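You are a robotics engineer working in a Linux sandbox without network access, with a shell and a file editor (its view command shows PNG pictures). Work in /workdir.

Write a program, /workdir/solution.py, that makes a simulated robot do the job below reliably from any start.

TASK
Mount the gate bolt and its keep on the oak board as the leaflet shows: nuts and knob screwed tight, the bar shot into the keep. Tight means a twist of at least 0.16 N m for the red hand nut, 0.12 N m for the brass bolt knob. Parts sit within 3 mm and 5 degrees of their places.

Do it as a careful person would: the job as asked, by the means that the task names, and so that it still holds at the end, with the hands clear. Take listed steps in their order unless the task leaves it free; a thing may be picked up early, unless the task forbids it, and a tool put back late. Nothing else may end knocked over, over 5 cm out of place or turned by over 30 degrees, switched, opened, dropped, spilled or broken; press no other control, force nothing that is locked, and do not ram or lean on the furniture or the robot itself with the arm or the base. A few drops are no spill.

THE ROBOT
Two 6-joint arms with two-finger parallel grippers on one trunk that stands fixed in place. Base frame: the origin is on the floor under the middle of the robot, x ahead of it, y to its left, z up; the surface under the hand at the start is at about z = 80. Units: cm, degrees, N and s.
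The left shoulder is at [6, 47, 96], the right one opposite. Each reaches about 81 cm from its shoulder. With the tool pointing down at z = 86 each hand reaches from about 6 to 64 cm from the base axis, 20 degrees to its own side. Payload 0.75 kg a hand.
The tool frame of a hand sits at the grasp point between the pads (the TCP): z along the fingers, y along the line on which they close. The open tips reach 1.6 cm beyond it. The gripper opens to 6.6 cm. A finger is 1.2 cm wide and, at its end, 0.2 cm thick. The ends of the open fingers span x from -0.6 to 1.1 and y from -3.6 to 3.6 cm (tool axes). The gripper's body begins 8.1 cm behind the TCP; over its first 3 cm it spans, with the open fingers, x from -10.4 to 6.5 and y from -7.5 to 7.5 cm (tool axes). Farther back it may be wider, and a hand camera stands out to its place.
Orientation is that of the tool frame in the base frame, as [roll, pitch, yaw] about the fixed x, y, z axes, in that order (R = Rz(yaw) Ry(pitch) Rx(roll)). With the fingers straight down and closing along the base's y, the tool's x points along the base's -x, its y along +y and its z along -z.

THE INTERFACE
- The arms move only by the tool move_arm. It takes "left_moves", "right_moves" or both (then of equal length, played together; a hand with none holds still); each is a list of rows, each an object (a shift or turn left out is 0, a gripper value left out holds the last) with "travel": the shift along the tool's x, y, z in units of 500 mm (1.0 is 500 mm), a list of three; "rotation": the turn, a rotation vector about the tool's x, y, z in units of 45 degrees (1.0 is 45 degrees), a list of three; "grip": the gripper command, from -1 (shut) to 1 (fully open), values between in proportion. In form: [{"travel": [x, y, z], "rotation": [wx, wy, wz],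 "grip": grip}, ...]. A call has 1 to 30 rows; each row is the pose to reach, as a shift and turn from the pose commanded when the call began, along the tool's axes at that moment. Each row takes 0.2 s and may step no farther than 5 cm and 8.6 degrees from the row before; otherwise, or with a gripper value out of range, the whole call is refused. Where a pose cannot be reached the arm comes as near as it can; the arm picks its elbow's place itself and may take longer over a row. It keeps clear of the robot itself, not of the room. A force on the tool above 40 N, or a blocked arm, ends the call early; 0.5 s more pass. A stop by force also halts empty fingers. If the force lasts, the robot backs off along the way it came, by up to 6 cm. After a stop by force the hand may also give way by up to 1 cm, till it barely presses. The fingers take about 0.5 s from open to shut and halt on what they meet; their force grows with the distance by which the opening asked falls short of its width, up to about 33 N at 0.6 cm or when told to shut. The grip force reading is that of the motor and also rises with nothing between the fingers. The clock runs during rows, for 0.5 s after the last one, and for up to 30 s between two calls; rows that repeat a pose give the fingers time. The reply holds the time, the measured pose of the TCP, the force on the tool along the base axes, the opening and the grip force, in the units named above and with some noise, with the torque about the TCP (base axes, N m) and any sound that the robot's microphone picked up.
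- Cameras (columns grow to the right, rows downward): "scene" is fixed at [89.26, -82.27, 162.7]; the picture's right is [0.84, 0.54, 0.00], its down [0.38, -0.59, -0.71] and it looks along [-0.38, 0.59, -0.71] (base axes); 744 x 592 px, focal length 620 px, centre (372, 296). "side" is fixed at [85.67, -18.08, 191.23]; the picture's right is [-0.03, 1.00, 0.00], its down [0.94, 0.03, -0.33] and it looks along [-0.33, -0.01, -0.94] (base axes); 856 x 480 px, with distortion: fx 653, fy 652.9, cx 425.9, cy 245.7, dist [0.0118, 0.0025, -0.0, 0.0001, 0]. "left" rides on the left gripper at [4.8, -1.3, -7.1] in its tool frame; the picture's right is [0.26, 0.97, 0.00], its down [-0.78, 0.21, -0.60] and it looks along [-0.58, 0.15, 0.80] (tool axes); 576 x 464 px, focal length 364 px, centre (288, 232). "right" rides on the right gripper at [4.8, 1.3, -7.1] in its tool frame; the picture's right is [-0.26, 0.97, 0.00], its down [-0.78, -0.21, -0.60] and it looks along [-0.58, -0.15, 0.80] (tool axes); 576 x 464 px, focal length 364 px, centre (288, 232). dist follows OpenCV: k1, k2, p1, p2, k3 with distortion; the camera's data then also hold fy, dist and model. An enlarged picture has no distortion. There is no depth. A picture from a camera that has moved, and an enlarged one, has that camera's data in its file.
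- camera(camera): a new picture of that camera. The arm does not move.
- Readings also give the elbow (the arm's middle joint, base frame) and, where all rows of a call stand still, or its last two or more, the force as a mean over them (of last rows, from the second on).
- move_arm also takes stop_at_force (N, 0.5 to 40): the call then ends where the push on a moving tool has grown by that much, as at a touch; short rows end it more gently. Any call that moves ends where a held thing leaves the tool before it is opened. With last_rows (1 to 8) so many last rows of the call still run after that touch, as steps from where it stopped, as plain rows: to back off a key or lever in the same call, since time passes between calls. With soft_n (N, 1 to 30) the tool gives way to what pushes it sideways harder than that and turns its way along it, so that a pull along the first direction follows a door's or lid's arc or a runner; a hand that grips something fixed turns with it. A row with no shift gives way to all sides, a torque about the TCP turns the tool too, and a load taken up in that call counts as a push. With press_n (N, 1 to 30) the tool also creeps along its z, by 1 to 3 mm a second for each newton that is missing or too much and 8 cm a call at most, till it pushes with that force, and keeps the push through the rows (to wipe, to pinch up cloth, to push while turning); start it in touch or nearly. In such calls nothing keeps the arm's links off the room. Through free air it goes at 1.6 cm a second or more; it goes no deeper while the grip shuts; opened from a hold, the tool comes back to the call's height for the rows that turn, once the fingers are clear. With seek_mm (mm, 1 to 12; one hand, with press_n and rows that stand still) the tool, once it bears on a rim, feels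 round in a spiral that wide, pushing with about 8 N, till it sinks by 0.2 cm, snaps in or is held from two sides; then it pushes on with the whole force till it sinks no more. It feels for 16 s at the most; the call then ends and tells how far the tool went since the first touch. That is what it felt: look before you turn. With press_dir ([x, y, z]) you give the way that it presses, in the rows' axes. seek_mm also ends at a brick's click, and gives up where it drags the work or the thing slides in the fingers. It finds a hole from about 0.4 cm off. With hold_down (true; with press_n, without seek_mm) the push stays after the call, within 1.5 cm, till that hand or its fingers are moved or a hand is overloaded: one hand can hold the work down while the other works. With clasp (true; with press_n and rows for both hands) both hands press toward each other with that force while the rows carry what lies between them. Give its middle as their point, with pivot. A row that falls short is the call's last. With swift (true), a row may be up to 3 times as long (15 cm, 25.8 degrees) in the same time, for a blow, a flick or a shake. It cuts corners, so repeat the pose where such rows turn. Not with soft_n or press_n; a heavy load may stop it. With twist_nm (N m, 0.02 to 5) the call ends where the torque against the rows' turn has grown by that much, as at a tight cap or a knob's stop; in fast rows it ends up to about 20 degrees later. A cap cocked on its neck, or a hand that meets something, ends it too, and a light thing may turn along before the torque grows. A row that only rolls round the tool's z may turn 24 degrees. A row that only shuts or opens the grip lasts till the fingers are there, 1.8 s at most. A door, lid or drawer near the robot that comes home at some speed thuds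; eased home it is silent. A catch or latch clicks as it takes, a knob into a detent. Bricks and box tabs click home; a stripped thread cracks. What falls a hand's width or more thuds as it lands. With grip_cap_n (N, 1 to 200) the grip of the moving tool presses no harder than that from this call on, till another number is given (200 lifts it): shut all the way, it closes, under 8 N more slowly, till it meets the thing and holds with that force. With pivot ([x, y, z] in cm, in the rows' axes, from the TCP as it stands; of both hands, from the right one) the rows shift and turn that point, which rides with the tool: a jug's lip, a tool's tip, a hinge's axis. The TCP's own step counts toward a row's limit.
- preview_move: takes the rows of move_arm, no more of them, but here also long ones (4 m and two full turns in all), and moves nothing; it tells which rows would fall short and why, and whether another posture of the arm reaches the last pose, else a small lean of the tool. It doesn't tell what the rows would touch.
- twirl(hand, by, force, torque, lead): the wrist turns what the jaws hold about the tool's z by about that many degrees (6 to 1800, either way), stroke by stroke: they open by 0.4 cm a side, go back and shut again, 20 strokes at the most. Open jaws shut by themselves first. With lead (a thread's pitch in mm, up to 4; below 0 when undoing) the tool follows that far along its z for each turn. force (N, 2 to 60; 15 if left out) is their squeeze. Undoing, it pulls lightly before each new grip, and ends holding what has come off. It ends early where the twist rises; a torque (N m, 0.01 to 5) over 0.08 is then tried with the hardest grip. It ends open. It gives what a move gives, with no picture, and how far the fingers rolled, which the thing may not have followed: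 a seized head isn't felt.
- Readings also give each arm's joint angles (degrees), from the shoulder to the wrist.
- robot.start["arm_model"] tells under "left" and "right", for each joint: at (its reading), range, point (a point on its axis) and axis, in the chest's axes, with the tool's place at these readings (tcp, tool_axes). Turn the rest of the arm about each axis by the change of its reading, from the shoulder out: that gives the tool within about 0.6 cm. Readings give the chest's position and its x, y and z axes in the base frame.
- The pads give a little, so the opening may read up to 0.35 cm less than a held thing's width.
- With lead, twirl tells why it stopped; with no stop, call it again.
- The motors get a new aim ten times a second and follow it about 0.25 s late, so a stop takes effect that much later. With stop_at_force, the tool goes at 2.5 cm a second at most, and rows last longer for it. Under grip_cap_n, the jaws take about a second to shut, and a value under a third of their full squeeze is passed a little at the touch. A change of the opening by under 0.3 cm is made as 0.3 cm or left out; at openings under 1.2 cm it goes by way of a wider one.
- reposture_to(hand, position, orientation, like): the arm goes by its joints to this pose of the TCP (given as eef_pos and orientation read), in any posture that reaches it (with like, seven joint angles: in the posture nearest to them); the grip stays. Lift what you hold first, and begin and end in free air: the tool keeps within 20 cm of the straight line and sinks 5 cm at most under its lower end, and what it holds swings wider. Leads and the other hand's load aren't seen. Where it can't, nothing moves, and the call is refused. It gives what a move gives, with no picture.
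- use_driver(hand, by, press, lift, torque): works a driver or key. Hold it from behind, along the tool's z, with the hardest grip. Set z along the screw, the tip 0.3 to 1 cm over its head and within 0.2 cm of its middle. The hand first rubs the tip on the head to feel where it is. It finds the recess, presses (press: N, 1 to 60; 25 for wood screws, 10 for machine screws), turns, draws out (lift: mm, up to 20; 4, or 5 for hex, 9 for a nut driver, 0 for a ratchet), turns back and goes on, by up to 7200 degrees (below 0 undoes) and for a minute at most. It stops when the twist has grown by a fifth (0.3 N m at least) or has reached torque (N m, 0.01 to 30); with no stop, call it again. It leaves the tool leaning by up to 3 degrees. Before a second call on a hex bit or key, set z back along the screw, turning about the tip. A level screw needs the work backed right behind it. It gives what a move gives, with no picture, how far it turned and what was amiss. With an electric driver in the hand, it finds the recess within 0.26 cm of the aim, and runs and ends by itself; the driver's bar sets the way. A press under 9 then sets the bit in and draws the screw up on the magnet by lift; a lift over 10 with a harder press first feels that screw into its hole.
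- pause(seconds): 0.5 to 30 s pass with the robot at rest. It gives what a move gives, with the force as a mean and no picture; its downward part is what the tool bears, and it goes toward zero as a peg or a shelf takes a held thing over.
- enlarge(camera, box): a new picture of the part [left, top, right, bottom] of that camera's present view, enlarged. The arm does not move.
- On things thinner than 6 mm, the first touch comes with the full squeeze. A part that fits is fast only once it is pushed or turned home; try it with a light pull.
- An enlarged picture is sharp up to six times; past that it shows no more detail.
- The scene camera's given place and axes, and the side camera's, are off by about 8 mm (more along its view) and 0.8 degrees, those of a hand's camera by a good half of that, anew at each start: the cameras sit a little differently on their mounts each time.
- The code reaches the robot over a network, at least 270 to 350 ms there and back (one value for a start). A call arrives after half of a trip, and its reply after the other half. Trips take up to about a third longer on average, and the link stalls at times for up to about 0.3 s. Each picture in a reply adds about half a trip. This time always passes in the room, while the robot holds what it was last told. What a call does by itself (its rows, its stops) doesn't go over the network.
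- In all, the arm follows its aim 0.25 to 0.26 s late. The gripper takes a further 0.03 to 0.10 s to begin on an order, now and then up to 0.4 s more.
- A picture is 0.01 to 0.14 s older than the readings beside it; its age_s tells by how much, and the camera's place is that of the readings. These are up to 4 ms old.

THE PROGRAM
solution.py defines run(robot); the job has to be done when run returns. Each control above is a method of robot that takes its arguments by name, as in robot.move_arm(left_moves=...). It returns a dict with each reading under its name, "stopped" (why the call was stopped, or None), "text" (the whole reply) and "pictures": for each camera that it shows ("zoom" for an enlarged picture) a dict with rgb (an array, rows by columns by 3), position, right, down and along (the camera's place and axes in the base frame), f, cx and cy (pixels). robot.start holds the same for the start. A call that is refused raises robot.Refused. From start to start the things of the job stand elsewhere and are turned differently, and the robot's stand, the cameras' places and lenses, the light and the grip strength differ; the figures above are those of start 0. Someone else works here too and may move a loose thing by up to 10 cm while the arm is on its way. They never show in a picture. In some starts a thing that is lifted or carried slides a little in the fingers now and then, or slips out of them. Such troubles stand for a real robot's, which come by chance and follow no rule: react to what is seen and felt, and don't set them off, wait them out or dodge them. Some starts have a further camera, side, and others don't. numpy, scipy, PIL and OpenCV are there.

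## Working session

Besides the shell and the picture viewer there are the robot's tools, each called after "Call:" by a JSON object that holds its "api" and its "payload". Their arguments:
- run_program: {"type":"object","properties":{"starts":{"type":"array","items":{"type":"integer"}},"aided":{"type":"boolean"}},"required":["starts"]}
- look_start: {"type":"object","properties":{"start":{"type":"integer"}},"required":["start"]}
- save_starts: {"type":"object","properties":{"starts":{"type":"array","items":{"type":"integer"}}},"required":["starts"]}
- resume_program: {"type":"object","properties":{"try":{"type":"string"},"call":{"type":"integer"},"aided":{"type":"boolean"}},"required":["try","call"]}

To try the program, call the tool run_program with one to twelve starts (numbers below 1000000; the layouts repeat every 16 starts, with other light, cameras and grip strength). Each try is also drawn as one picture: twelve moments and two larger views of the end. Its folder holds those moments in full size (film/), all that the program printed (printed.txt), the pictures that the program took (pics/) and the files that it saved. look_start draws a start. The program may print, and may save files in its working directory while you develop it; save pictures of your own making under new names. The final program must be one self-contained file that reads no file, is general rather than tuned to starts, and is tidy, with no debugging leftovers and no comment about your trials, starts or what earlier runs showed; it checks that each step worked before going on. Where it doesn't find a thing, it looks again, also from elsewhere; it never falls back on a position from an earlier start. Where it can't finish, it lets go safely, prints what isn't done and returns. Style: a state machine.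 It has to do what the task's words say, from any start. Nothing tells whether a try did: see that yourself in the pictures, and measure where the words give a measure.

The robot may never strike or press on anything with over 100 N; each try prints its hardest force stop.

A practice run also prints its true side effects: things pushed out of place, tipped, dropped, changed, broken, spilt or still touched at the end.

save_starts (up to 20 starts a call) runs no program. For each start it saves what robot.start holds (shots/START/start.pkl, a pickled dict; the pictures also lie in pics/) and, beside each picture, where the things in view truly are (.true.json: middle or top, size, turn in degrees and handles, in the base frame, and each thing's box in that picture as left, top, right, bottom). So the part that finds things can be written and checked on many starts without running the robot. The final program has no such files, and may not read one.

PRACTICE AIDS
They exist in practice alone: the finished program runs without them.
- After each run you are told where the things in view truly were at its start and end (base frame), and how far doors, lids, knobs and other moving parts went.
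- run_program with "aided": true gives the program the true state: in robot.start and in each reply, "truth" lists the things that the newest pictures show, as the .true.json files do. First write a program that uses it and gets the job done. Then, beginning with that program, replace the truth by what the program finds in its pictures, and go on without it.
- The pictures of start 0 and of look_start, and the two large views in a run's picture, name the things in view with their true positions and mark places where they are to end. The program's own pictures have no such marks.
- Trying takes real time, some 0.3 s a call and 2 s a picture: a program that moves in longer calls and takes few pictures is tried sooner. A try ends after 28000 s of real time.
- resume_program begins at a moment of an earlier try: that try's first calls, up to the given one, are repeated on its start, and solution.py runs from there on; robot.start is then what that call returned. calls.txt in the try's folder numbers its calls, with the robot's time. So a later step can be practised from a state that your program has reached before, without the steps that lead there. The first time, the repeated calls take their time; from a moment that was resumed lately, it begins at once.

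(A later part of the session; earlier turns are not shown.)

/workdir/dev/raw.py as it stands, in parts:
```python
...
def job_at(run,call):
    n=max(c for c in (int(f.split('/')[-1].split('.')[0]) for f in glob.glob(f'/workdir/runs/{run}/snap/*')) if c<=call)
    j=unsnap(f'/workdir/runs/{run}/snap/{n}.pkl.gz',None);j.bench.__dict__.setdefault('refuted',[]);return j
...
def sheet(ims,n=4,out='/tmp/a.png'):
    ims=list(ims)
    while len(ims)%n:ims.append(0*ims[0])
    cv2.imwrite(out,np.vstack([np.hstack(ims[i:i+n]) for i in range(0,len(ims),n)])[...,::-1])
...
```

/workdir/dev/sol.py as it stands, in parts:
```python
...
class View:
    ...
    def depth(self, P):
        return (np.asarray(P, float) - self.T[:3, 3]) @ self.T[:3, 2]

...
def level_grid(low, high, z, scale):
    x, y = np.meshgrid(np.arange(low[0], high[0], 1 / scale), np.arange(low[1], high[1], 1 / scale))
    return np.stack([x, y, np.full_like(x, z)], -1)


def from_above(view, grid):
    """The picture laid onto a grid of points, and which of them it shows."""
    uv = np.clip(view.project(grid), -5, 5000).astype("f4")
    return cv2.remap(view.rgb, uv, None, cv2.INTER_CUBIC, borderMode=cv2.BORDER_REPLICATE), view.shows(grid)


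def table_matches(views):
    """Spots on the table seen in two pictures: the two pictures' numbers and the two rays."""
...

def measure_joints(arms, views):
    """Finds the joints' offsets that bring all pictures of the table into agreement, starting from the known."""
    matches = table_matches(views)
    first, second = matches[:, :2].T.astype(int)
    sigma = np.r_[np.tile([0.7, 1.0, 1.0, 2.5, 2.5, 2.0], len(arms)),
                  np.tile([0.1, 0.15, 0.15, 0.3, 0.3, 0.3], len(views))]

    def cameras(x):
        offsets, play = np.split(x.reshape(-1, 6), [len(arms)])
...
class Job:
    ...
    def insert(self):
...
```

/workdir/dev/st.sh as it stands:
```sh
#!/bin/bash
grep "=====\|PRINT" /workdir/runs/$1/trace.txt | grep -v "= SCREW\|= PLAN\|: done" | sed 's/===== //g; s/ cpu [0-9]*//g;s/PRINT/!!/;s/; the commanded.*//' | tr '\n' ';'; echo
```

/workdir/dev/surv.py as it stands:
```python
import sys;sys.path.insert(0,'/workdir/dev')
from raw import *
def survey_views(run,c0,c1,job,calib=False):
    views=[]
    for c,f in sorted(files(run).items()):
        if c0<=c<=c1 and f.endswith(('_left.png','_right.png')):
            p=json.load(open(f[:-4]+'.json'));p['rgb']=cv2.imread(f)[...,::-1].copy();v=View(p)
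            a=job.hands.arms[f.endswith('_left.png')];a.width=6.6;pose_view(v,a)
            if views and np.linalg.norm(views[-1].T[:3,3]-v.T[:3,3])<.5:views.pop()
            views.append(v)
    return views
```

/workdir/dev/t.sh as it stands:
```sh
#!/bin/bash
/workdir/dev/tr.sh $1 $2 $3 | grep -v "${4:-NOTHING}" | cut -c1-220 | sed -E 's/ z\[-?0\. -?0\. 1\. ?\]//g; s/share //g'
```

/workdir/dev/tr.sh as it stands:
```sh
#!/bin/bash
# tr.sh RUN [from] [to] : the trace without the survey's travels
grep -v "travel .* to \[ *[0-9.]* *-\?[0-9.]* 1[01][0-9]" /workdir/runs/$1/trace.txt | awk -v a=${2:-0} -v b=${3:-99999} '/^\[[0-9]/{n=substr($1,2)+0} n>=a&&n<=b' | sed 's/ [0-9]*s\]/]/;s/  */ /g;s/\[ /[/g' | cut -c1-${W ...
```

```bash
cd /workdir; for s in 108 86 87 81 84; do echo "== $s"; dev/st.sh 046_start$s | cut -c1-2600; done; grep -A8 "DROP" runs/046_start8[14]/trace.txt | cut -c1-200 | grep -v travel; grep "survey\|      keep" runs/046_start8[14]/trace.txt | cut -c1-200
```

```text
== 108
[0 0s] CALIBRATE bolt plate;[48 72s] PICK bolt plate;[61 123s] RELAY bolt plate;[67 136s] PICK bolt plate;[82 165s] SEAT bolt plate;[103 200s] CHECK bolt plate;[105 200s] PICK keep;[116 219s] SEAT keep;[154 280s] CHECK keep;[156 280s] HAUL nut 1;[173 311s] PICK nut 1;[185 337s] RELAY nut 1;[191 350s] PICK nut 1;[203 376s] SEAT nut 1;[289 577s] TIGHTEN nut 1;[308 608s] PICK nut 2;[323 638s] RELAY nut 2;[329 650s] PICK nut 2;[340 674s] SEAT nut 2;[422 869s] TIGHTEN nut 2;[435 893s] HAUL nut 3;[454 931s] HAUL nut 3;[469 955s] PICK nut 3;[479 974s] RELAY nut 3;[485 986s] PICK nut 3;[499 1015s] SEAT nut 3;[714 1366s] TIGHTEN nut 3;[846 1571s] TIGHTEN nut 3;[859 1592s] PICK bar;[876 1622s] INSERT bar;[901 1670s] SHOOT bar;[930 1717s] SHOOT bar;[945 1742s] PICK knob;[947 1750s] PICK knob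;[959 1769s] HAND_OVER knob;[976 1800s] SEAT knob;[1061 2008s] TIGHTEN knob;[1072 2027s] INSPECT knob;[1077 2037s] SLIDE knob;[1090 2067s] INSPECT knob;
== 86
[0 0s] CALIBRATE bolt plate;[48 77s] PICK bolt plate;[58 124s] RELAY bolt plate;[64 136s] PICK bolt plate;[67 148s] PICK bolt plate;[82 175s] SEAT bolt plate;[101 204s] CHECK bolt plate;[103 204s] PICK keep;[115 227s] SEAT keep;[136 266s] CHECK keep;[138 266s] PICK nut 1;[153 302s] RELAY nut 1;[159 313s] PICK nut 1;[172 338s] SEAT nut 1;[262 557s] TIGHTEN nut 1;[281 590s] PICK nut 2;[299 626s] RELAY nut 2;[305 640s] PICK nut 2;[317 664s] SEAT nut 2;[400 867s] TIGHTEN nut 2;[423 906s] PICK nut 3;[437 935s] RELAY nut 3;[443 948s] PICK nut 3;[456 974s] SEAT nut 3;[520 1119s] TIGHTEN nut 3;[567 1210s] TIGHTEN nut 3;[597 1254s] TIGHTEN nut 3;[622 1289s] PICK bar;[633 1314s] INSERT bar;[659 1368s] SHOOT bar;[689 1424s] SHOOT bar;[701 1446s] SHOOT bar;[717 1475s] PICK knob;[730 1509s] !! knob, pick: the left hand closed to 1.8 cm, not on 1.1 cm;[730 1509s] RECOVER knob;[734 1515s] SURVEY knob;[776 1592s] PICK knob;[779 1628s] !! knob, pick: the knob is not where it was;[779 1628s] RECOVER knob;[783 1635s] SURVEY knob;[825 1711s] PICK knob;[840 1766s] HAND_OVER knob;[856 1799s] SEAT knob;[940 2018s] TIGHTEN knob;[954 2045s] INSPECT knob;[959 2055s] SLIDE knob;[970 2080s] INSPECT knob;
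== 87
[0 0s] CALIBRATE bolt plate;[48 73s] PICK bolt plate;[60 122s] SEAT bolt plate;[79 151s] CHECK bolt plate;[81 151s] PICK keep;[97 183s] SEAT keep;[115 211s] CHECK keep;[117 211s] PICK nut 1;[129 237s] RELAY nut 1;[135 249s] PICK nut 1;[146 272s] SEAT nut 1;[259 534s] TIGHTEN nut 1;[274 562s] PICK nut 2;[288 591s] RELAY nut 2;[294 604s] PICK nut 2;[306 628s] SEAT nut 2;[384 822s] TIGHTEN nut 2;[397 848s] PICK nut 3;[413 880s] RELAY nut 3;[419 894s] PICK nut 3;[434 923s] SEAT nut 3;[547 1176s] TIGHTEN nut 3;[568 1206s] PICK bar;[582 1241s] RELAY bar;[588 1254s] PICK bar;[605 1297s] HAND_OVER bar;[629 1351s] INSERT bar;[654 1399s] SHOOT bar;[688 1452s] LOOSEN bar;[709 1512s] !! nut 3, loosen: the nut is not felt on its thread;[709 1512s] RECOVER nut 3;[713 1517s] SURVEY nut 3;[755 1590s] REVIEW nut 3;[759 1620s] SHOOT bar;[788 1686s] TIGHTEN nut 3;[800 1704s] PICK knob;[813 1732s] HAND_OVER knob;[829 1765s] SEAT knob;[919 1995s] TIGHTEN knob;[933 2019s] INSPECT knob;[938 2030s] SLIDE knob;[950 2057s] INSPECT knob;
== 81
[0 0s] CALIBRATE bolt plate;[48 77s] PICK bolt plate;[61 128s] RELAY bolt plate;[67 142s] PICK bolt plate;[70 154s] PICK bolt plate;[84 178s] SEAT bolt plate;[101 204s] CHECK bolt plate;[103 204s] PICK keep;[115 229s] RECOVER keep;[119 235s] SURVEY keep;[160 311s] PICK keep;[175 364s] SEAT keep;[191 391s] CHECK keep;
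== 84
[0 0s] CALIBRATE bolt plate;[48 76s] PICK bolt plate;[63 131s] RELAY bolt plate;[69 144s] PICK bolt plate;[80 167s] SEAT bolt plate;[99 197s] CHECK bolt plate;[101 197s] PICK keep;[116 233s] RECOVER keep;[120 239s] SURVEY keep;[161 314s] PICK keep;[176 366s] SEAT keep;[195 398s] CHECK keep;
runs/046_start81/trace.txt:[113 223s] DROP 45 180
runs/046_start81/trace.txt-[115 229s] ===== RECOVER keep cpu 39
runs/046_start81/trace.txt-[119 235s] ===== SURVEY keep cpu 39
--
runs/046_start84/trace.txt:[113 221s] DROP 75 180
runs/046_start84/trace.txt-[116 233s] ===== RECOVER keep cpu 37
runs/046_start84/trace.txt-[120 239s] ===== SURVEY keep cpu 37
runs/046_start81/trace.txt:[48 77s] survey missed [] oak [ 34.85 -25.46  83.55] z[0. 0. 1.] yaw-90.2 
runs/046_start81/trace.txt:      keep [41.13 -9.16 80.45] z[ 0.42 -0.    0.91] yaw2.2 
runs/046_start81/trace.txt:[160 311s] survey missed [] oak [ 34.39 -25.27  83.51] z[ 0.01 -0.    1.  ] yaw-90.1 
runs/046_start81/trace.txt:      keep [43.4  -3.03 79.9 ] z[0.02 0.01 1.  ] yaw132.0 
runs/046_start84/trace.txt:[48 76s] survey missed [] oak [ 45.31 -30.55  83.79] z[-0.  0.  1.] yaw-90.2 
runs/046_start84/trace.txt:      keep [ 55.24 -19.42  79.82] z[-0.    0.01  1.  ] yaw94.1 
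runs/046_start84/trace.txt:[161 314s] survey missed [] oak [ 45.04 -30.24  83.53] z[ 0.01 -0.01  1.  ] yaw-89.8 
runs/046_start84/trace.txt:      keep [ 34.56 -17.1   80.37] z[ 0.   -0.24  0.97] yaw171.3 
```

```bash
cd /workdir; cat > /tmp/t5.py <<'E'
import sys;sys.path.insert(0,'/workdir/dev')
from surv import *
run='046_start76';ims=[]
for c0,c1 in((0,48),(54,94)):
    j=job_at(run,54);views=survey_views(run,c0,c1,j);M=table_matches(views)
    im=np.zeros((660,1100,3),'u1')
    grid=level_grid((15,-50),(80,60),TABLE,10);im=np.zeros(grid.shape[:2]+(3,),'u1')
    for v in views:
        a,s=from_above(v,grid);s&=v.depth(grid)<50;im[s]=a[s]
    for m in M:
        v=views[int(m[0])];d=v.T[:3,:3]@m[2:5];P=v.T[:3,3]+d*(TABLE-v.T[2,3])/d[2]
        r=sum(views[int(k)].arm.sign<0 for k in m[:2])
        cv2.circle(im,(int((P[0]-15)*10),int((P[1]+50)*10)),4,((0,255,0),(0,255,255),(0,0,255))[r],-1)
    ims.append(np.ascontiguousarray(im.transpose(1,0,2)))
sheet(ims,1)
E
python /tmp/t5.py; grep -h "measure_joints" runs/039*/trace.txt runs/04[26]*/trace.txt | sed 's/array//g;s/measure_joints//' | cut -c1-150 | awk '{print}' | head -70
```

```text
[48 77s]  [451, 669] [([-1.15, -0.56,  0.52,  0.67,  1.86, -2.43]), ([-0.67, -0.25, -0.12,  2.25,  0.16, -0.04])]
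[186 352s]  [498, 532] [([-0.72, -0.09,  0.37,  0.92,  1.71, -2.07]), ([-0.45, -0.17,  0.36,  2.37, -0.  ,  0.1 ])]
[232 458s]  [872, 945] [([-0.99, -0.3 ,  0.47,  1.05,  1.7 , -1.96]), ([-0.66, -0.28,  0.32,  2.49, -0.14, -0.09])]
[278 568s]  [305, 460] [([-0.53,  0.26, -0.3 ,  0.7 ,  2.18, -1.87]), ([-0.66, -0.13,  0.58,  2.56, -0.18,  0.33])]
[48 78s]  [304, 476] [([ 0.48,  0.23, -0.39, -2.24,  1.79, -1.27]), ([ 1.37,  0.22, -0.04, -3.38,  0.14, -1.38])]
[178 329s]  [178, 433] [([ 0.87,  0.33, -0.2 , -2.2 ,  1.67, -0.69]), ([ 1.54,  0.21,  0.07, -3.29,  0.25, -1.31])]
[223 434s]  [347, 513] [([ 0.33,  0.29, -0.46, -2.42,  1.57, -1.13]), ([ 1.07,  0.39, -0.57, -3.49,  0.31, -1.77])]
[268 542s]  [90, 320] [([-0.  ,  0.5 , -0.01, -2.18,  1.6 , -1.04]), ([ 0.  ,  0.26, -0.59, -3.13,  0.77, -1.4 ])]
[48 77s]  [416, 712] [([-1.75, -0.29, -0.36,  1.97,  3.81,  1.85]), ([-0.31, -0.3 , -0.06,  1.37, -0.07,  0.61])]
[48 75s]  [265, 593] [([-0.33,  0.12, -0.32,  0.71,  0.03,  3.34]), ([ 1.  , -0.07,  0.09, -2.13, -1.47, -2.55])]
[600 1234s]  [257, 469] [([-0.52, -0.47,  0.57,  0.73, -0.37,  3.1 ]), ([ 0.89,  0.25, -0.17, -1.97, -1.48, -2.63])]
[829 1703s]  [578, 774] [([-0.71,  0.14, -0.47,  0.78,  0.04,  2.8 ]), ([ 0.55, -0.31,  0.37, -1.85, -1.8 , -2.78])]
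[872 1802s]  [238, 315] [([-0.5 ,  0.26, -0.06,  0.72, -0.31,  2.84]), ([ 0.68,  0.19, -0.34, -1.94, -1.14, -2.62])]
[915 1896s]  [316, 585] [([-0.51,  0.06, -0.01,  0.87, -0.08,  3.03]), ([ 0.97, -0.14,  0.31, -1.76, -1.64, -2.44])]
[48 76s]  [309, 587] [([-0.73,  0.71, -1.71,  2.1 , -1.31,  0.86]), ([-0.35, -0.1 ,  0.34, -2.71,  0.28, -0.93])]
[821 1531s]  [374, 411] [([-0.37, -0.27, -0.  ,  2.27, -1.98,  1.42]), ([ 0.1 ,  0.37, -0.29, -2.37,  0.71, -0.55])]
[1038 1973s]  [631, 578] [([-0.44, -0.07, -0.26,  2.17, -2.04,  1.25]), ([-0.01, -0.46,  0.9 , -2.53, -0.01, -0.65])]
[48 76s]  [181, 215] [([ 0.51,  0.25, -0.15, -0.61,  0.62, -0.12]), ([-0.84, -0.27,  0.64,  2.85, -0.46,  3.91])]
[114 218s]  [218, 159] [([ 0.05,  0.74, -0.36, -0.57,  0.46, -0.11]), ([-0.31,  0.98, -0.85,  2.22, -0.57,  3.23])]
[240 450s]  [334, 362] [([-0.16, -0.26,  0.39, -0.56, -0.11, -0.51]), ([-0.78, -0.43,  0.32,  2.37, -0.73,  3.73])]
[286 557s]  [184, 151] [([ 0.  , -0.14, -0.18, -0.71,  0.36, -0.14]), ([ 0.  , -0.  , -0.05,  2.65,  0.1 ,  3.96])]
[332 660s]  [247, 270] [([-0.04,  0.1 , -0.02, -0.51,  0.39, -0.7 ]), ([-0.8 , -0.54,  0.77,  2.5 , -0.65,  3.95])]
[48 75s]  [507, 679] [([ 0.92,  0.25, -0.73, -1.28, -1.84, -1.55]), ([ 0.09, -0.12, -0.4 , -3.1 ,  0.69,  0.79])]
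[48 75s]  [455, 683] [([ 0.88,  0.21, -0.03, -2.72, -1.01, -0.73]), ([-1.02, -0.55,  0.7 ,  1.88,  0.04, -1.95])]
[788 1492s]  [312, 534] [([ 0.96,  0.13, -0.24, -2.85, -0.26, -0.78]), ([-0.72,  0.23, -0.73,  1.94,  1.01, -1.79])]
[48 74s]  [350, 600] [([-0.23,  0.15, -0.1 , -0.68,  0.85, -3.16]), ([ 0.77,  0.07,  0.14, -1.96, -0.85,  1.87])]
[442 883s]  [324, 512] [([-0.04, -0.  , -0.26, -0.63,  1.53, -2.94]), ([ 0.78, -0.3 ,  0.52, -1.54, -0.89,  1.88])]
[766 1563s]  [767, 892] [([-0.45, -0.16,  0.02, -0.5 ,  0.96, -3.05]), ([ 0.66, -0.02,  0.1 , -1.74, -0.97,  1.66])]
[48 76s]  [265, 578] [([-0.07, -0.66,  1.01,  0.86, -0.21, -4.35]), ([ 1.2 ,  0.01,  0.52, -4.04,  1.04,  0.58])]
[679 1488s]  [188, 554] [([-0.08, -0.36,  0.52,  0.94, -0.06, -4.34]), ([ 1.17,  0.69, -0.12, -4.19,  1.21,  0.7 ])]
[761 1680s]  [522, 792] [([-0.36, -0.49,  0.41,  1.23,  0.01, -4.24]), ([ 1.25,  0.31, -0.02, -4.28,  1.18,  0.6 ])]
[48 78s]  [379, 564] [([-0.44, -0.26,  0.29, -1.26,  0.46, -4.02]), ([-0.74, -0.44, -0.03,  2.66, -1.42,  1.02])]
[110 216s]  [307, 572] [([ 0.08, -0.32,  1.13, -1.44, -0.41, -3.49]), ([-0.7 , -0.15, -0.4 ,  2.88, -0.9 ,  1.13])]
[1331 2532s]  [651, 911] [([-0.24, -0.58,  1.1 , -1.18, -0.24, -3.59]), ([-0.69, -0.47,  0.22,  2.94, -1.63,  1.19])]
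[48 73s]  [476, 705] [([ 1.2 ,  0.17, -0.56, -1.96, -1.88,  1.82]), ([ 1.41,  0.21, -0.08, -4.81, -0.77, -1.06])]
[300 588s]  [372, 477] [([ 1.19,  0.21, -0.54, -2.29, -1.91,  1.62]), ([ 1.46,  0.4 , -0.44, -4.88, -0.68, -0.89])]
[379 747s]  [494, 643] [([ 0.95,  0.39, -0.99, -1.83, -1.73,  1.58]), ([ 1.16,  0.25, -0.17, -4.81, -0.95, -1.2 ])]
[465 921s]  [186, 355] [([ 2.3 ,  0.77, -0.76, -2.32, -1.53,  1.05]), ([ 3.02, -0.33, -0.12, -5.05, -0.6 , -0.57])]
[538 1073s]  [426, 588] [([ 1.01,  0.28, -0.87, -2.12, -1.77,  1.34]), ([ 1.26, -0.15,  0.29, -4.93, -1.11, -0.95])]
[48 77s]  [336, 632] [([-1.05, -0.48,  0.43,  1.83, -2.62, -0.26]), ([-1.42,  0.01, -0.51,  2.72, -1.87, -0.62])]
[105 200s]  [251, 478] [([-1.  , -0.24,  0.04,  2.02, -2.41,  0.16]), ([-1.12, -0.41,  0.65,  2.41, -2.69, -0.54])]
[166 329s]  [490, 556] [([-1.16, -0.76,  0.67,  1.88, -2.83, -0.12]), ([-1.27, -0.78,  0.88,  2.41, -2.88, -0.54])]
[859 1728s]  [251, 450] [([ 0.  ,  0.3 , -0.71,  2.11, -1.86,  0.39]), ([-0.  ,  0.48, -0.63,  2.69, -1.75, -0.33])]
[1027 2068s]  [427, 672] [([-1.  , -0.3 ,  0.29,  1.93, -2.66,  0.06]), ([-1.36,  0.22, -0.67,  2.68, -1.82, -0.79])]
[48 78s]  [224, 291] [([ 0.56,  0.24, -0.08, -3.72, -0.09, -1.45]), ([-1.63, -0.11, -0.04,  3.87, -0.43, -0.7 ])]
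[183 349s]  [94, 391] [([ 0.79,  0.21,  1.11, -3.97, -0.98, -1.04]), ([-1.21,  0.12, -0.48,  4.4 , -0.07,  0.04])]
[407 815s]  [354, 538] [([ 0.69,  0.07,  0.38, -3.43, -0.12, -1.  ]), ([-1.49,  0.35, -0.43,  4.44, -0.31, -0.49])]
[477 973s]  [62, 403] [([ 0.  , -0.16, -0.05, -2.77,  1.32, -0.52]), ([ 0.  ,  0.01, -0.06,  4.67, -0.08, -0.41])]
[936 1944s]  [350, 449] [([ 0.78,  0.61, -0.6 , -3.59,  0.42, -1.18]), ([-1.67,  0.13, -0.3 ,  4.22, -0.16, -0.74])]
[1148 2368s]  [137, 417] [([ 0.77,  0.06,  0.71, -3.83, -0.46, -1.41]), ([-1.58,  0.47, -1.01,  4.46,  0.37, -0.46])]
[1315 2694s]  [325, 524] [([ 0.34,  0.17, -0.32, -3.41,  0.47, -1.44]), ([-1.65,  0.21, -0.27,  4.41, -0.64, -0.56])]
[1503 3137s]  [74, 387] [([-0.  , -0.31,  0.02, -2.73,  1.36, -0.6 ]), ([ 0.  ,  0.03,  0.07,  4.29, -0.34, -0.2 ])]
[1579 3290s]  [299, 503] [([ 0.57,  0.38, -0.43, -3.37,  0.34, -1.45]), ([-1.61, -0.23,  0.47,  4.25, -0.82, -0.66])]
[48 75s]  [324, 411] [([-0.62, -0.32,  0.14,  0.29, -0.14, -3.46]), ([-0.6 , -0.48,  0.04,  0.54,  0.17,  1.65])]
[596 1123s]  [322, 330] [([-0.4 , -0.61,  0.88,  0.73, -0.41, -2.61]), ([ 0.06, -0.25,  0.97,  0.29, -0.93,  1.73])]
[1058 2096s]  [735, 583] [([-0.25, -0.38,  0.47,  0.75, -0.26, -2.58]), ([-0.41, -0.65,  1.07,  0.98, -0.77,  1.69])]
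[1130 2252s]  [180, 410] [([ 0.  ,  0.07, -0.32,  0.59,  0.35, -2.36]), ([-0.  , -0.12,  0.28,  0.58,  0.01,  1.77])]
[1207 2406s]  [437, 496] [([-0.35, -0.09, -0.44,  0.33,  0.24, -2.93]), ([-0.77, -0.7 ,  0.52,  0.7 , -0.21,  1.46])]
[1267 2536s]  [349, 394] [([-0.21, -0.05, -0.14,  0.57,  0.11, -2.51]), ([-0.31, -0.37,  0.52,  0.49, -0.29,  1.75])]
[48 77s]  [514, 725] [([-1.08, -0.03, -0.26,  0.59,  2.23, -2.63]), ([-0.88, -0.35,  0.14,  2.38,  0.02, -0.07])]
[847 1783s]  [570, 597] [([-0.83, -0.03,  0.1 ,  0.88,  2.07, -2.06]), ([-0.42, -0.08,  0.27,  2.34, -0.11,  0.12])]
[48 76s]  [350, 464] [([ 0.71,  0.24, -0.47, -2.27,  1.9 , -1.21]), ([ 1.32, -0.38,  0.67, -3.41,  0.02, -1.38])]
[332 651s]  [135, 383] [([ 0.78,  0.36, -0.32, -2.67,  1.63, -0.69]), ([ 1.32,  0.8 , -1.26, -3.44,  0.98, -1.69])]
[833 1684s]  [414, 611] [([ 0.46,  0.57, -0.41, -2.18,  1.29, -1.29]), ([ 1.1 ,  0.17, -0.24, -3.45,  0.42, -1.61])]
[897 1824s]  [221, 357] [([-0.  , -0.  ,  0.18, -2.29,  1.65, -1.33]), ([-0.  ,  0.1 ,  0.1 , -3.59,  0.23, -1.17])]
[48 76s]  [376, 643] [([-0.58,  0.12, -0.43,  0.62,  0.45,  2.9 ]), ([ 0.8 , -0.27,  0.27, -1.78, -1.71, -2.79])]
[439 920s]  [251, 506] [([-0.37,  0.23, -0.33,  0.68,  0.2 ,  2.79]), ([ 0.82, -0.97,  1.37, -1.79, -2.05, -2.6 ])]
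[695 1504s]  [635, 761] [([-0.95,  0.25, -0.56,  0.62,  0.05,  2.69]), ([ 0.37,  0.17, -0.63, -1.79, -1.21, -3.12])]
[777 1691s]  [203, 334] [([-0.  , -0.62,  0.49,  0.69, -0.12,  3.06]), ([ 0.  , -0.04,  0.33, -1.85, -1.6 , -2.61])]
[963 2080s]  [521, 666] [([-0.88,  0.17, -0.55,  0.59,  0.16,  2.69]), ([ 0.61,  0.21, -0.46, -2.09, -1.42, -2.94])]
```

View /tmp/a.png

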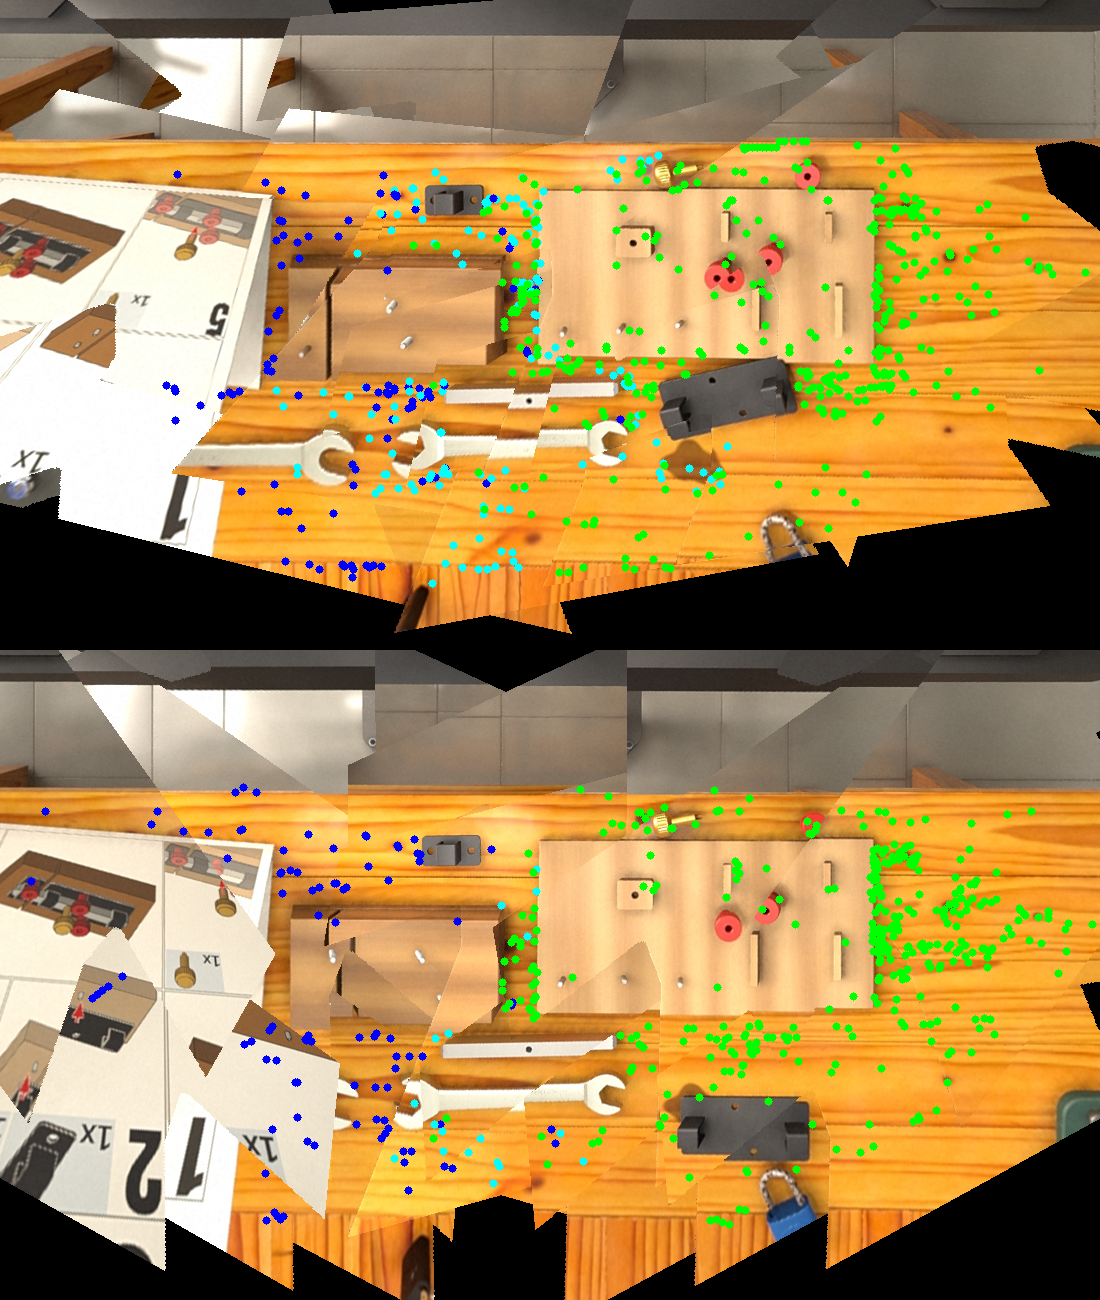

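```bash
cd /workdir; dev/t.sh 046_start87 688 709; awk '$1>=688 && $1<=710' runs/046_start87/moves.txt | cut -c1-170; echo; dev/t.sh 046_start108 435 470 "settle\|travel"; grep "better_berth" runs/046_start108/trace.txt | grep -v "None\|False" | cut -c1-200; dev/t.sh 046_start108 690 760 "settle\|travel\|sight_oak\|=====" 
```

```text
[688] sight_oak 0.65 d[0.02 0.09 0.1 ] [0.13 -0.1 0.4 ] [35.43 -10.84 83.5 ] yaw-89.9
[688] refit bar 0.73 d[0.15 0.04 0.02] [-0. 0. -0.05] [-1.21 0.04 0.97] yaw-0.1
[688] ===== LOOSEN bar cpu 131
[691] TEXT right hand out of reach, approached as far as the arm can: row 3 (row 3: joint 5 at its end (1 is at the shoulder); short by 2.2 cm and 2.0 degrees)
[691] travel right to [33.66 -17.78 90.49] lean 0 miss [15.18 27.12 -31.33] q [10. -35. 89. -0. 124. 13.]
[693] sight_oak 0.61 d[0.26 0.35 0.24] [0.04 1.13 0.37] [35.88 -11.05 83.51] yaw-89.9
[693] refit nut 3 0.77 d[0.26 -0.18 0.46] [0.49 0.76 0. ] [6.96 -2.18 0.76] z[0.01 -0.01 1. ] yaw0.0
[694] TEXT right hand out of reach, approached as far as the arm can: row 1 (row 1: joint 5 at its end (1 is at the shoulder); short by 4.2 cm and 4.0 degrees)
[700] settle 14.549 miss [10.66 10.01 -28.03 -12.11 14.3 -14.53]
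[708] settle 15.291 miss [11.12 10.57 -20.67 -27.3 7.74 -9.04]
[709] close_in miss [11.24 10.6 -20.7 -27.52 7.34 -9.23] w0.0
[709] PRINT nut 3, loosen: the nut is not felt on its thread
[709] ===== RECOVER nut 3 cpu 133
689 1459.5 l rows18 p[13.75, 29.81, 113.62] F[3.3, -4.4, 2.5] M[-0.3, -0.01, -0.01] w2.66 f0.0
690 1460.7 r rows1 p[23.19, -44.85, 119.69] F[0.0, 0.0, 1.5] M[0.01, 0.18, 0.02] w4.06 f0.0
691 1462.3 r rows21 p[17.48, -44.73, 121.45] F[3.2, 0.3, 5.1] M[0.09, -0.23, 0.05] w4.06 f0.2
694 1466.0 r rows30 p[17.43, -44.86, 121.44] F[-0.1, 0.1, -3.2] M[-0.06, -0.04, -0.09] w4.06 f0.0
695 1472.8 r rows30 p[22.13, -29.03, 105.29] F[0.7, 0.5, 3.6] M[-0.17, 0.19, 0.0] w4.06 f0.1
696 1475.2 r rows8 p[23.02, -25.73, 101.73] F[1.4, 0.0, 3.2] M[-0.2, 0.18, 0.03] w4.06 f0.1
697 1477.0 r rows5 p[22.85, -26.91, 113.44] F[0.9, 0.7, -3.3] M[0.23, -0.12, 0.03] w4.06 f0.1
698 1478.6 r rows4 p[22.49, -28.81, 115.8] F[1.0, 1.3, 0.2] M[0.17, -0.15, 0.0] w4.06 f0.0
699 1480.2 r rows4 p[22.14, -29.26, 116.26] F[0.7, 0.0, 0.5] M[0.14, -0.14, 0.0] w4.06 f0.2
700 1481.9 r rows4 p[22.14, -29.17, 116.14] F[-2.1, -1.9, -4.9] M[0.19, -0.2, -0.03] w4.06 f0.1
701 1488.7 r rows30 p[18.07, -34.92, 117.94] F[-0.4, -0.8, 4.0] M[-0.11, 0.23, 0.09] w4.06 f0.0
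702 1495.6 r rows30 p[21.1, -30.35, 107.92] F[0.5, -0.7, 2.4] M[-0.08, 0.1, 0.04] w4.06 f0.0
703 1501.8 r rows27 p[23.62, -26.63, 99.21] F[-2.2, -2.3, 0.5] M[-0.03, -0.03, 0.02] w4.06 f0.1
704 1503.5 r rows4 p[22.33, -29.22, 98.89] F[5.4, 4.7, 2.1] M[0.23, -0.12, -0.01] w4.06 f0.1
705 1505.3 r rows5 p[23.23, -27.81, 109.21] F[-0.6, 2.3, -4.9] M[0.17, -0.2, -0.07] w4.06 f0.0
706 1506.9 r rows4 p[21.89, -29.98, 107.51] F[-0.6, 0.7, -1.6] M[0.1, -0.21, -0.04] w4.06 f0.0
707 1508.6 r rows4 p[21.92, -29.51, 108.37] F[1.2, 1.4, 0.6] M[0.02, -0.22, -0.1] w4.06 f0.1
708 1510.3 r rows4 p[21.79, -29.75, 108.0] F[2.2, 1.4, 0.8] M[0.01, -0.26, -0.11] w4.06 f0.0
709 1511.5 r rows1 p[21.68, -29.77, 108.04] F[2.0, 0.3, 2.7] M[-0.08, 0.2, 0.06] w0.0 f22.3
710 1512.7 r rows1 p[21.67, -29.77, 108.04] F[1.8, 2.3, 1.5] M[-0.19, 0.05, 0.03] w1.01 f0.2

[435] PRINT nut 2: done
[435] ===== PLAN nut 2 cpu 77
[435] better_berth left cost 3.7 from [44.05 -10.24 83.61] yaw-86.4 to [45.65 -7.7 83.61] yaw-90.0
[435] ===== HAUL nut 3 cpu 78
[441] sight_oak 0.55 d[0.02 -0.44 -0.31] [0.62 0.42 -0.63] [43.61 -10.24 83.33] z[-0. -0.01 1. ] yaw-87.0
[447] close_in miss [-0.08 -0.01 0.02 -0.16 0.06 0.18] w1.97
[454] sight_oak 0.56 d[0.08 0.14 -0.06] [0.26 0.09 0.57] [43.91 -9.31 83.29] z[-0.01 -0.01 1. ] yaw-91.3
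[454] ===== PLAN nut 3 cpu 81
[454] better_berth left cost 3.7 from [43.91 -9.31 83.29] z[-0.01 -0.01 1. ] yaw-91.3 to [45.65 -7.69 83.29] z[-0.01 -0.01 1. ] yaw-90.0
[454] ===== HAUL nut 3 cpu 82
[458] sight_oak 0.57 d[0.01 -0.01 -0. ] [0.26 0.11 0.04] [43.91 -9.34 83.29] z[-0. -0.01 1. ] yaw-91.3
[462] close_in miss [-0.08 0.02 -0.05 0.12 0.04 -0.03] w1.97
[469] sight_oak 0.57 d[0.01 0.13 -0.01] [0.25 0.19 0.25] [43.98 -9.02 83.29] z[-0. -0.01 1. ] yaw-91.9
[469] ===== PLAN nut 3 cpu 86
[469] fetch left mount cost 7.7 thing [32.4 30.81 79.65] yaw-0.0 spot [33. 0. 80.]
[469] ===== PICK nut 3 cpu 86
[156 280s] better_berth right cost 1.3 from [ 45.57 -10.25  83.57] z[-0. -0.  1.] yaw-89.8 to [ 44.59 -11.26  83.57] z[-0. -0.  1.] yaw-90.0
[435 893s] better_berth left cost 3.7 from [ 44.05 -10.24  83.61] z[ 0. -0.  1.] yaw-86.4 to [45.65 -7.7  83.61] z[ 0. -0.  1.] yaw-90.0
[454 931s] better_berth left cost 3.7 from [43.91 -9.31 83.29] z[-0.01 -0.01  1.  ] yaw-91.3 to [45.65 -7.69 83.29] z[-0.01 -0.01  1.  ] yaw-90.0
[693] refit nut 3 0.77 d[-0.01 -0.01 -0.01] [-0.43 -0.05 0. ] [6.72 -1.99 0.58] z[0.02 -0.01 1. ] yaw0.0
[695] close_in miss [0.03 -0.01 0.04 0.03 0.02 -0.08] w2.28
[696] wind False 55 twist 0.010 q5 -2
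[701] refit nut 3 0.75 d[0.01 -0.01 0.01] [-0.22 -0.23 -0. ] [6.73 -2. 0.57] z[0.01 -0.01 1. ] yaw-0.0
[703] close_in miss [0.05 -0.1 0.02 -0.03 -0.09 -0.21] w2.28
[704] wind False 55 twist 0.021 q5 -2
[709] refit nut 3 0.76 d[-0. 0. -0.01] [0.1 0.14 -0. ] [6.73 -2. 0.54] z[0.01 -0.01 1. ] yaw-0.0
[711] close_in miss [0.06 -0.06 0.01 0.08 -0.07 -0.11] w2.3
[712] STOP stopped in row 5 (right hand): the torque grew by the amount asked; the commanded pose is now the measured one
[712] wind True 55 twist -0.060 q5 -33
[719] refit nut 3 0.83 d[0.03 -0.01 0.17] [0.44 0.2 0. ] [6.76 -2.02 0.7 ] z[0.02 -0.02 1. ] yaw0.0
[723] close_in miss [0.13 0.01 0.28 0.15 -0.25 -0.11] w2.23
[738] refit nut 3 0.77 d[-0.03 0.03 -0.15] [-0.06 -0.15 0. ] [6.73 -1.99 0.55] z[0.02 -0.02 1. ] yaw-0.0
[740] close_in miss [0.04 0.11 0.09 0.19 0.01 -0.08] w2.3
[741] wind False 55 twist 0.070 q5 3
[746] refit nut 3 0.75 d[-0.01 -0. -0.01] [-0.04 0.18 0. ] [6.73 -1.99 0.52] z[0.02 -0.02 1. ] yaw0.0
[748] close_in miss [0.03 0.07 0.07 0.29 -0.08 -0.13] w2.3
[749] wind False 50 twist 0.021 q5 -2
[754] refit nut 3 0.77 d[0.01 0. 0.01] [-0.06 -0.02 0. ] [6.73 -1.99 0.52] z[0.02 -0.02 1. ] yaw0.0
[757] close_in miss [0.03 0.1 0.05 0.06 0.13 -0.08] w2.26
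[758] wind False 50 twist -0.011 q5 -2
```

```bash
cd /workdir; dev/t.sh 046_start86 505 622 "settle\|travel\|sight_oak\|refit"; dev/t.sh 046_start86 659 717 "settle\|travel";  dev/t.sh 046_start86 717 840 "settle\|travel"
```

```text
[505] wind False 330 twist 0.071 q5 162
[505] ===== SCREW nut 3 cpu 93
[517] close_in miss [-0.02 -0.02 -0.34 0.16 0.4 -0.05] w2.28
[518] STOP stopped in row 7 (right hand): the torque grew by the amount asked; the commanded pose is now the measured one
[518] wind True 330 twist -0.022 q5 -129
[520] ===== TIGHTEN nut 3 cpu 94
[528] close_in miss [-0.02 0. 0.08 0.27 -0.21 -0.14] w2.25
[538] ===== SCREW nut 3 cpu 96
[545] close_in miss [0.11 0.08 -0.03 0.33 -0.25 -0.22] w2.3
[547] wind False 330 twist 0.061 q5 163
[547] ===== SCREW nut 3 cpu 98
[554] close_in miss [-0.03 -0.03 -0.05 0.01 0.33 -0.08] w2.25
[556] wind False 330 twist -0.021 q5 163
[556] ===== SCREW nut 3 cpu 100
[564] close_in miss [-0.07 -0.06 0.02 0.09 0.06 -0.1 ] w2.25
[565] STOP stopped in row 5 (right hand): the torque grew by the amount asked; the commanded pose is now the measured one
[565] wind True 330 twist -0.010 q5 -142
[567] ===== TIGHTEN nut 3 cpu 101
[576] close_in miss [0.02 -0.04 0.17 0.1 0.23 -0.06] w2.25
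[588] ===== SCREW nut 3 cpu 103
[594] close_in miss [-0.05 -0.02 -0.11 -0.07 0.2 -0.02] w2.25
[595] STOP stopped in row 10 (right hand): the torque grew by the amount asked; the commanded pose is now the measured one
[595] wind True 325 twist -0.041 q5 -109
[597] ===== TIGHTEN nut 3 cpu 105
[607] close_in miss [-0.08 -0.01 -0.02 -0.05 -0.07 0.23] w2.24
[622] PRINT nut 3: done
[622] ===== PLAN nut 3 cpu 106
[622] better_berth None
[622] fetch left mount cost 6.6 thing [36.04 21.42 82.26] yaw93.5 spot None
[622] ===== PICK bar cpu 107
[659] ===== SHOOT bar cpu 118
[664] sight_oak 0.73 d[0.44 0.35 -0.06] [0.44 -0.21 0.61] [45.46 -14.99 83.59] yaw-89.8
[664] refit bar 0.87 d[-0.03 0.02 0.07] [-0.2 -0.22 0.45] [-7.21 0.02 1.02] yaw0.5
[674] close_in miss [0.01 -0.07 0.11 0.25 -0.16 -0.04] w1.26
[675] choose_watcher 0.69 d[1.21 -0.39 0.02] [-0.01 0. -0.59] scene [0.1, 0.11, 0.11, 0.21, 0.23, 0.69, 0.69, 0.69, 0.69]
[677] watch_bar 0.69 d[-0. -0. 0.02] [-0.01 0. 0.01] | 0.73 d[0. 0.38 -0. ] [-0. 0. -0.12] [0.7, 0.73, 0.61] rel [-7.25 0. 0.97] z[0.01 -0. 1. ] yaw-0.0
[683] watch_bar 0.69 d[-1.17 -0.06 0.01] [-0.01 0. 0.33] | 0.67 d[0.01 -0.02 -0. ] [-0. 0. -0.02] [0.67, 0.59, 0.64] rel [-5.62 -0.01 0.95] z[0.01 -0. 1. ] ya
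[683] feed None gate -6.50 x -5.62
[685] watch_bar 0.68 d[-0. -0. 0.01] [-0.01 0. -0.02] | 0.58 d[0.01 0.01 -0.01] [-0. 0. -0.14] [0.58, 0.52, 0.54] rel [-3.53 -0.02 0.95] z[0.01 0. 1. ] yaw-0.
[689] sight_oak 0.72 d[0.04 0.02 -0.03] [1.06 -0.49 0.33] [45.39 -15.06 83.56] z[-0.02 0.01 1. ] yaw-88.9
[689] refit bar 0.54 d[-0.08 0.08 0. ] [-0. 0. -0.52] [-3.88 0.09 1. ] yaw-0.5
[689] ===== SHOOT bar cpu 126
[693] sight_oak 0.72 d[-0.03 0.02 0.03] [-0.54 0.28 -0.44] [45.4 -15.04 83.56] yaw-89.5
[693] refit bar 0.86 d[0.07 0.05 -0.01] [-0. 0. 0.12] [-3.81 0.05 0.94] yaw0.1
[701] sight_oak 0.72 d[-0.03 -0.01 0.02] [0.54 0.16 0.17] [45.38 -15.02 83.57] z[-0.01 -0. 1. ] yaw-89.4
[701] refit bar 0.72 d[0.16 -0.02 -0. ] [-0. -0. -0.12] [-1.17 -0.02 0.96] yaw-0.1
[701] ===== SHOOT bar cpu 130
[705] sight_oak 0.70 d[-0.01 0.01 0.01] [0.22 0.11 0.09] [45.39 -15.01 83.58] yaw-89.3
[705] refit bar 0.80 d[-0. -0.01 0.01] [-0. 0. -0.12] [-1.17 -0.01 0.96] yaw-0.1
[717] sight_oak 0.69 d[-0.01 0.01 -0.02] [0.25 0.11 0.06] [45.4 -15. 83.56] yaw-89.3
[717] refit bar 0.77 d[-0.06 -0.03 0.01] [-0. 0. 0.29] [-0.19 -0.03 0.96] yaw0.3
[717] PRINT bar: done
[717] ===== PLAN bar cpu 134
[717] better_berth None
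[717] fetch left give cost 16.6 thing [57.92 9.2 81.16] z[-0.99 0.09 0.05] yaw175.1 spot [45.49 15.91 81.98]
[717] ===== PICK knob cpu 137
[717] sight_oak 0.69 d[-0.01 0.01 -0.02] [0.25 0.11 0.06] [45.4 -15. 83.56] yaw-89.3
[717] refit bar 0.77 d[-0.06 -0.03 0.01] [-0. 0. 0.29] [-0.19 -0.03 0.96] yaw0.3
[717] PRINT bar: done
[717] ===== PLAN bar cpu 134
[717] better_berth None
[717] fetch left give cost 16.6 thing [57.92 9.2 81.16] z[-0.99 0.09 0.05] yaw175.1 spot [45.49 15.91 81.98]
[717] ===== PICK knob cpu 137
[721] identify knob 0.57 d[0.23 0.15 0.07] [3.72 -0.17 -0.04]
[730] close_in miss [-0.05 -0.11 0.26 0.04 0.05 0.18] w1.78
[730] grasp 0.59 d[-0.03 -0. 0.03] [-0.27 -0.41 -0. ] w1.78
[730] PRINT knob, pick: the left hand closed to 1.8 cm, not on 1.1 cm
[730] ===== RECOVER knob cpu 137
[734] ===== SURVEY knob cpu 137
[776] measure_joints [333, 539] [array([-0.35, 0.01, -0.67, 2.22, -1.09, 1.77]), array([0.33, 0.36, 0.04, -2.35, 0.3 , -0.66])]
[776] survey missed [] oak [44.79 -14.95 83.57] yaw-89.9 
 knob [57.57 9.35 81.14] z[-0.99 0.09 0.06] yaw175.0
[776] ===== PLAN knob cpu 164
[776] better_berth None
[776] fetch left give cost 16.5 thing [57.57 9.35 81.14] z[-0.99 0.09 0.06] yaw175.0 spot [48.5 17.91 81.95]
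[776] ===== PICK knob cpu 166
[779] identify knob 0.16 d[-2.52 0.72 0.46] [16.35 -0.29 -0.26]
[779] identify knob 0.20 d[0.44 2.69 -0.56] [-3.76 -0.45 0.01]
[779] PRINT knob, pick: the knob is not where it was
[779] ===== RECOVER knob cpu 167
[783] ===== SURVEY knob cpu 167
[825] measure_joints [535, 616] [array([-0.51, 0.03, -0.53, 2.09, -1.76, 1.41]), array([-0.11, -0.2 , 0.57, -2.56, -0.07, -1.01])]
[825] survey missed [] oak [45.29 -14.83 83.55] yaw-89.8 
 knob [59.44 15.06 80.29] z[0.94 0.23 0.24] yaw13.7
[825] ===== PLAN knob cpu 196
[825] better_berth None
[825] fetch left give cost 12.2 thing [59.44 15.06 80.29] z[0.94 0.23 0.24] yaw13.7 spot None
[825] ===== PICK knob cpu 198
[827] identify knob 0.78 d[-0.47 -0.07 -0.48] [-0.38 0.85 0. ]
[838] close_in miss [0.02 -0.05 0.03 -0.31 0.15 -0.23] w0.99
[838] grasp 0.77 d[0.13 0.02 0.1 ] [0.05 -1.05 0. ] w0.99
[840] sight_held 0.81 d[0.07 0.02 0.13] [0.01 -1.22 -0. ] w0.99 nominal [1.7 0.02 0.82]
[840] ===== HAND_OVER knob cpu 199
```

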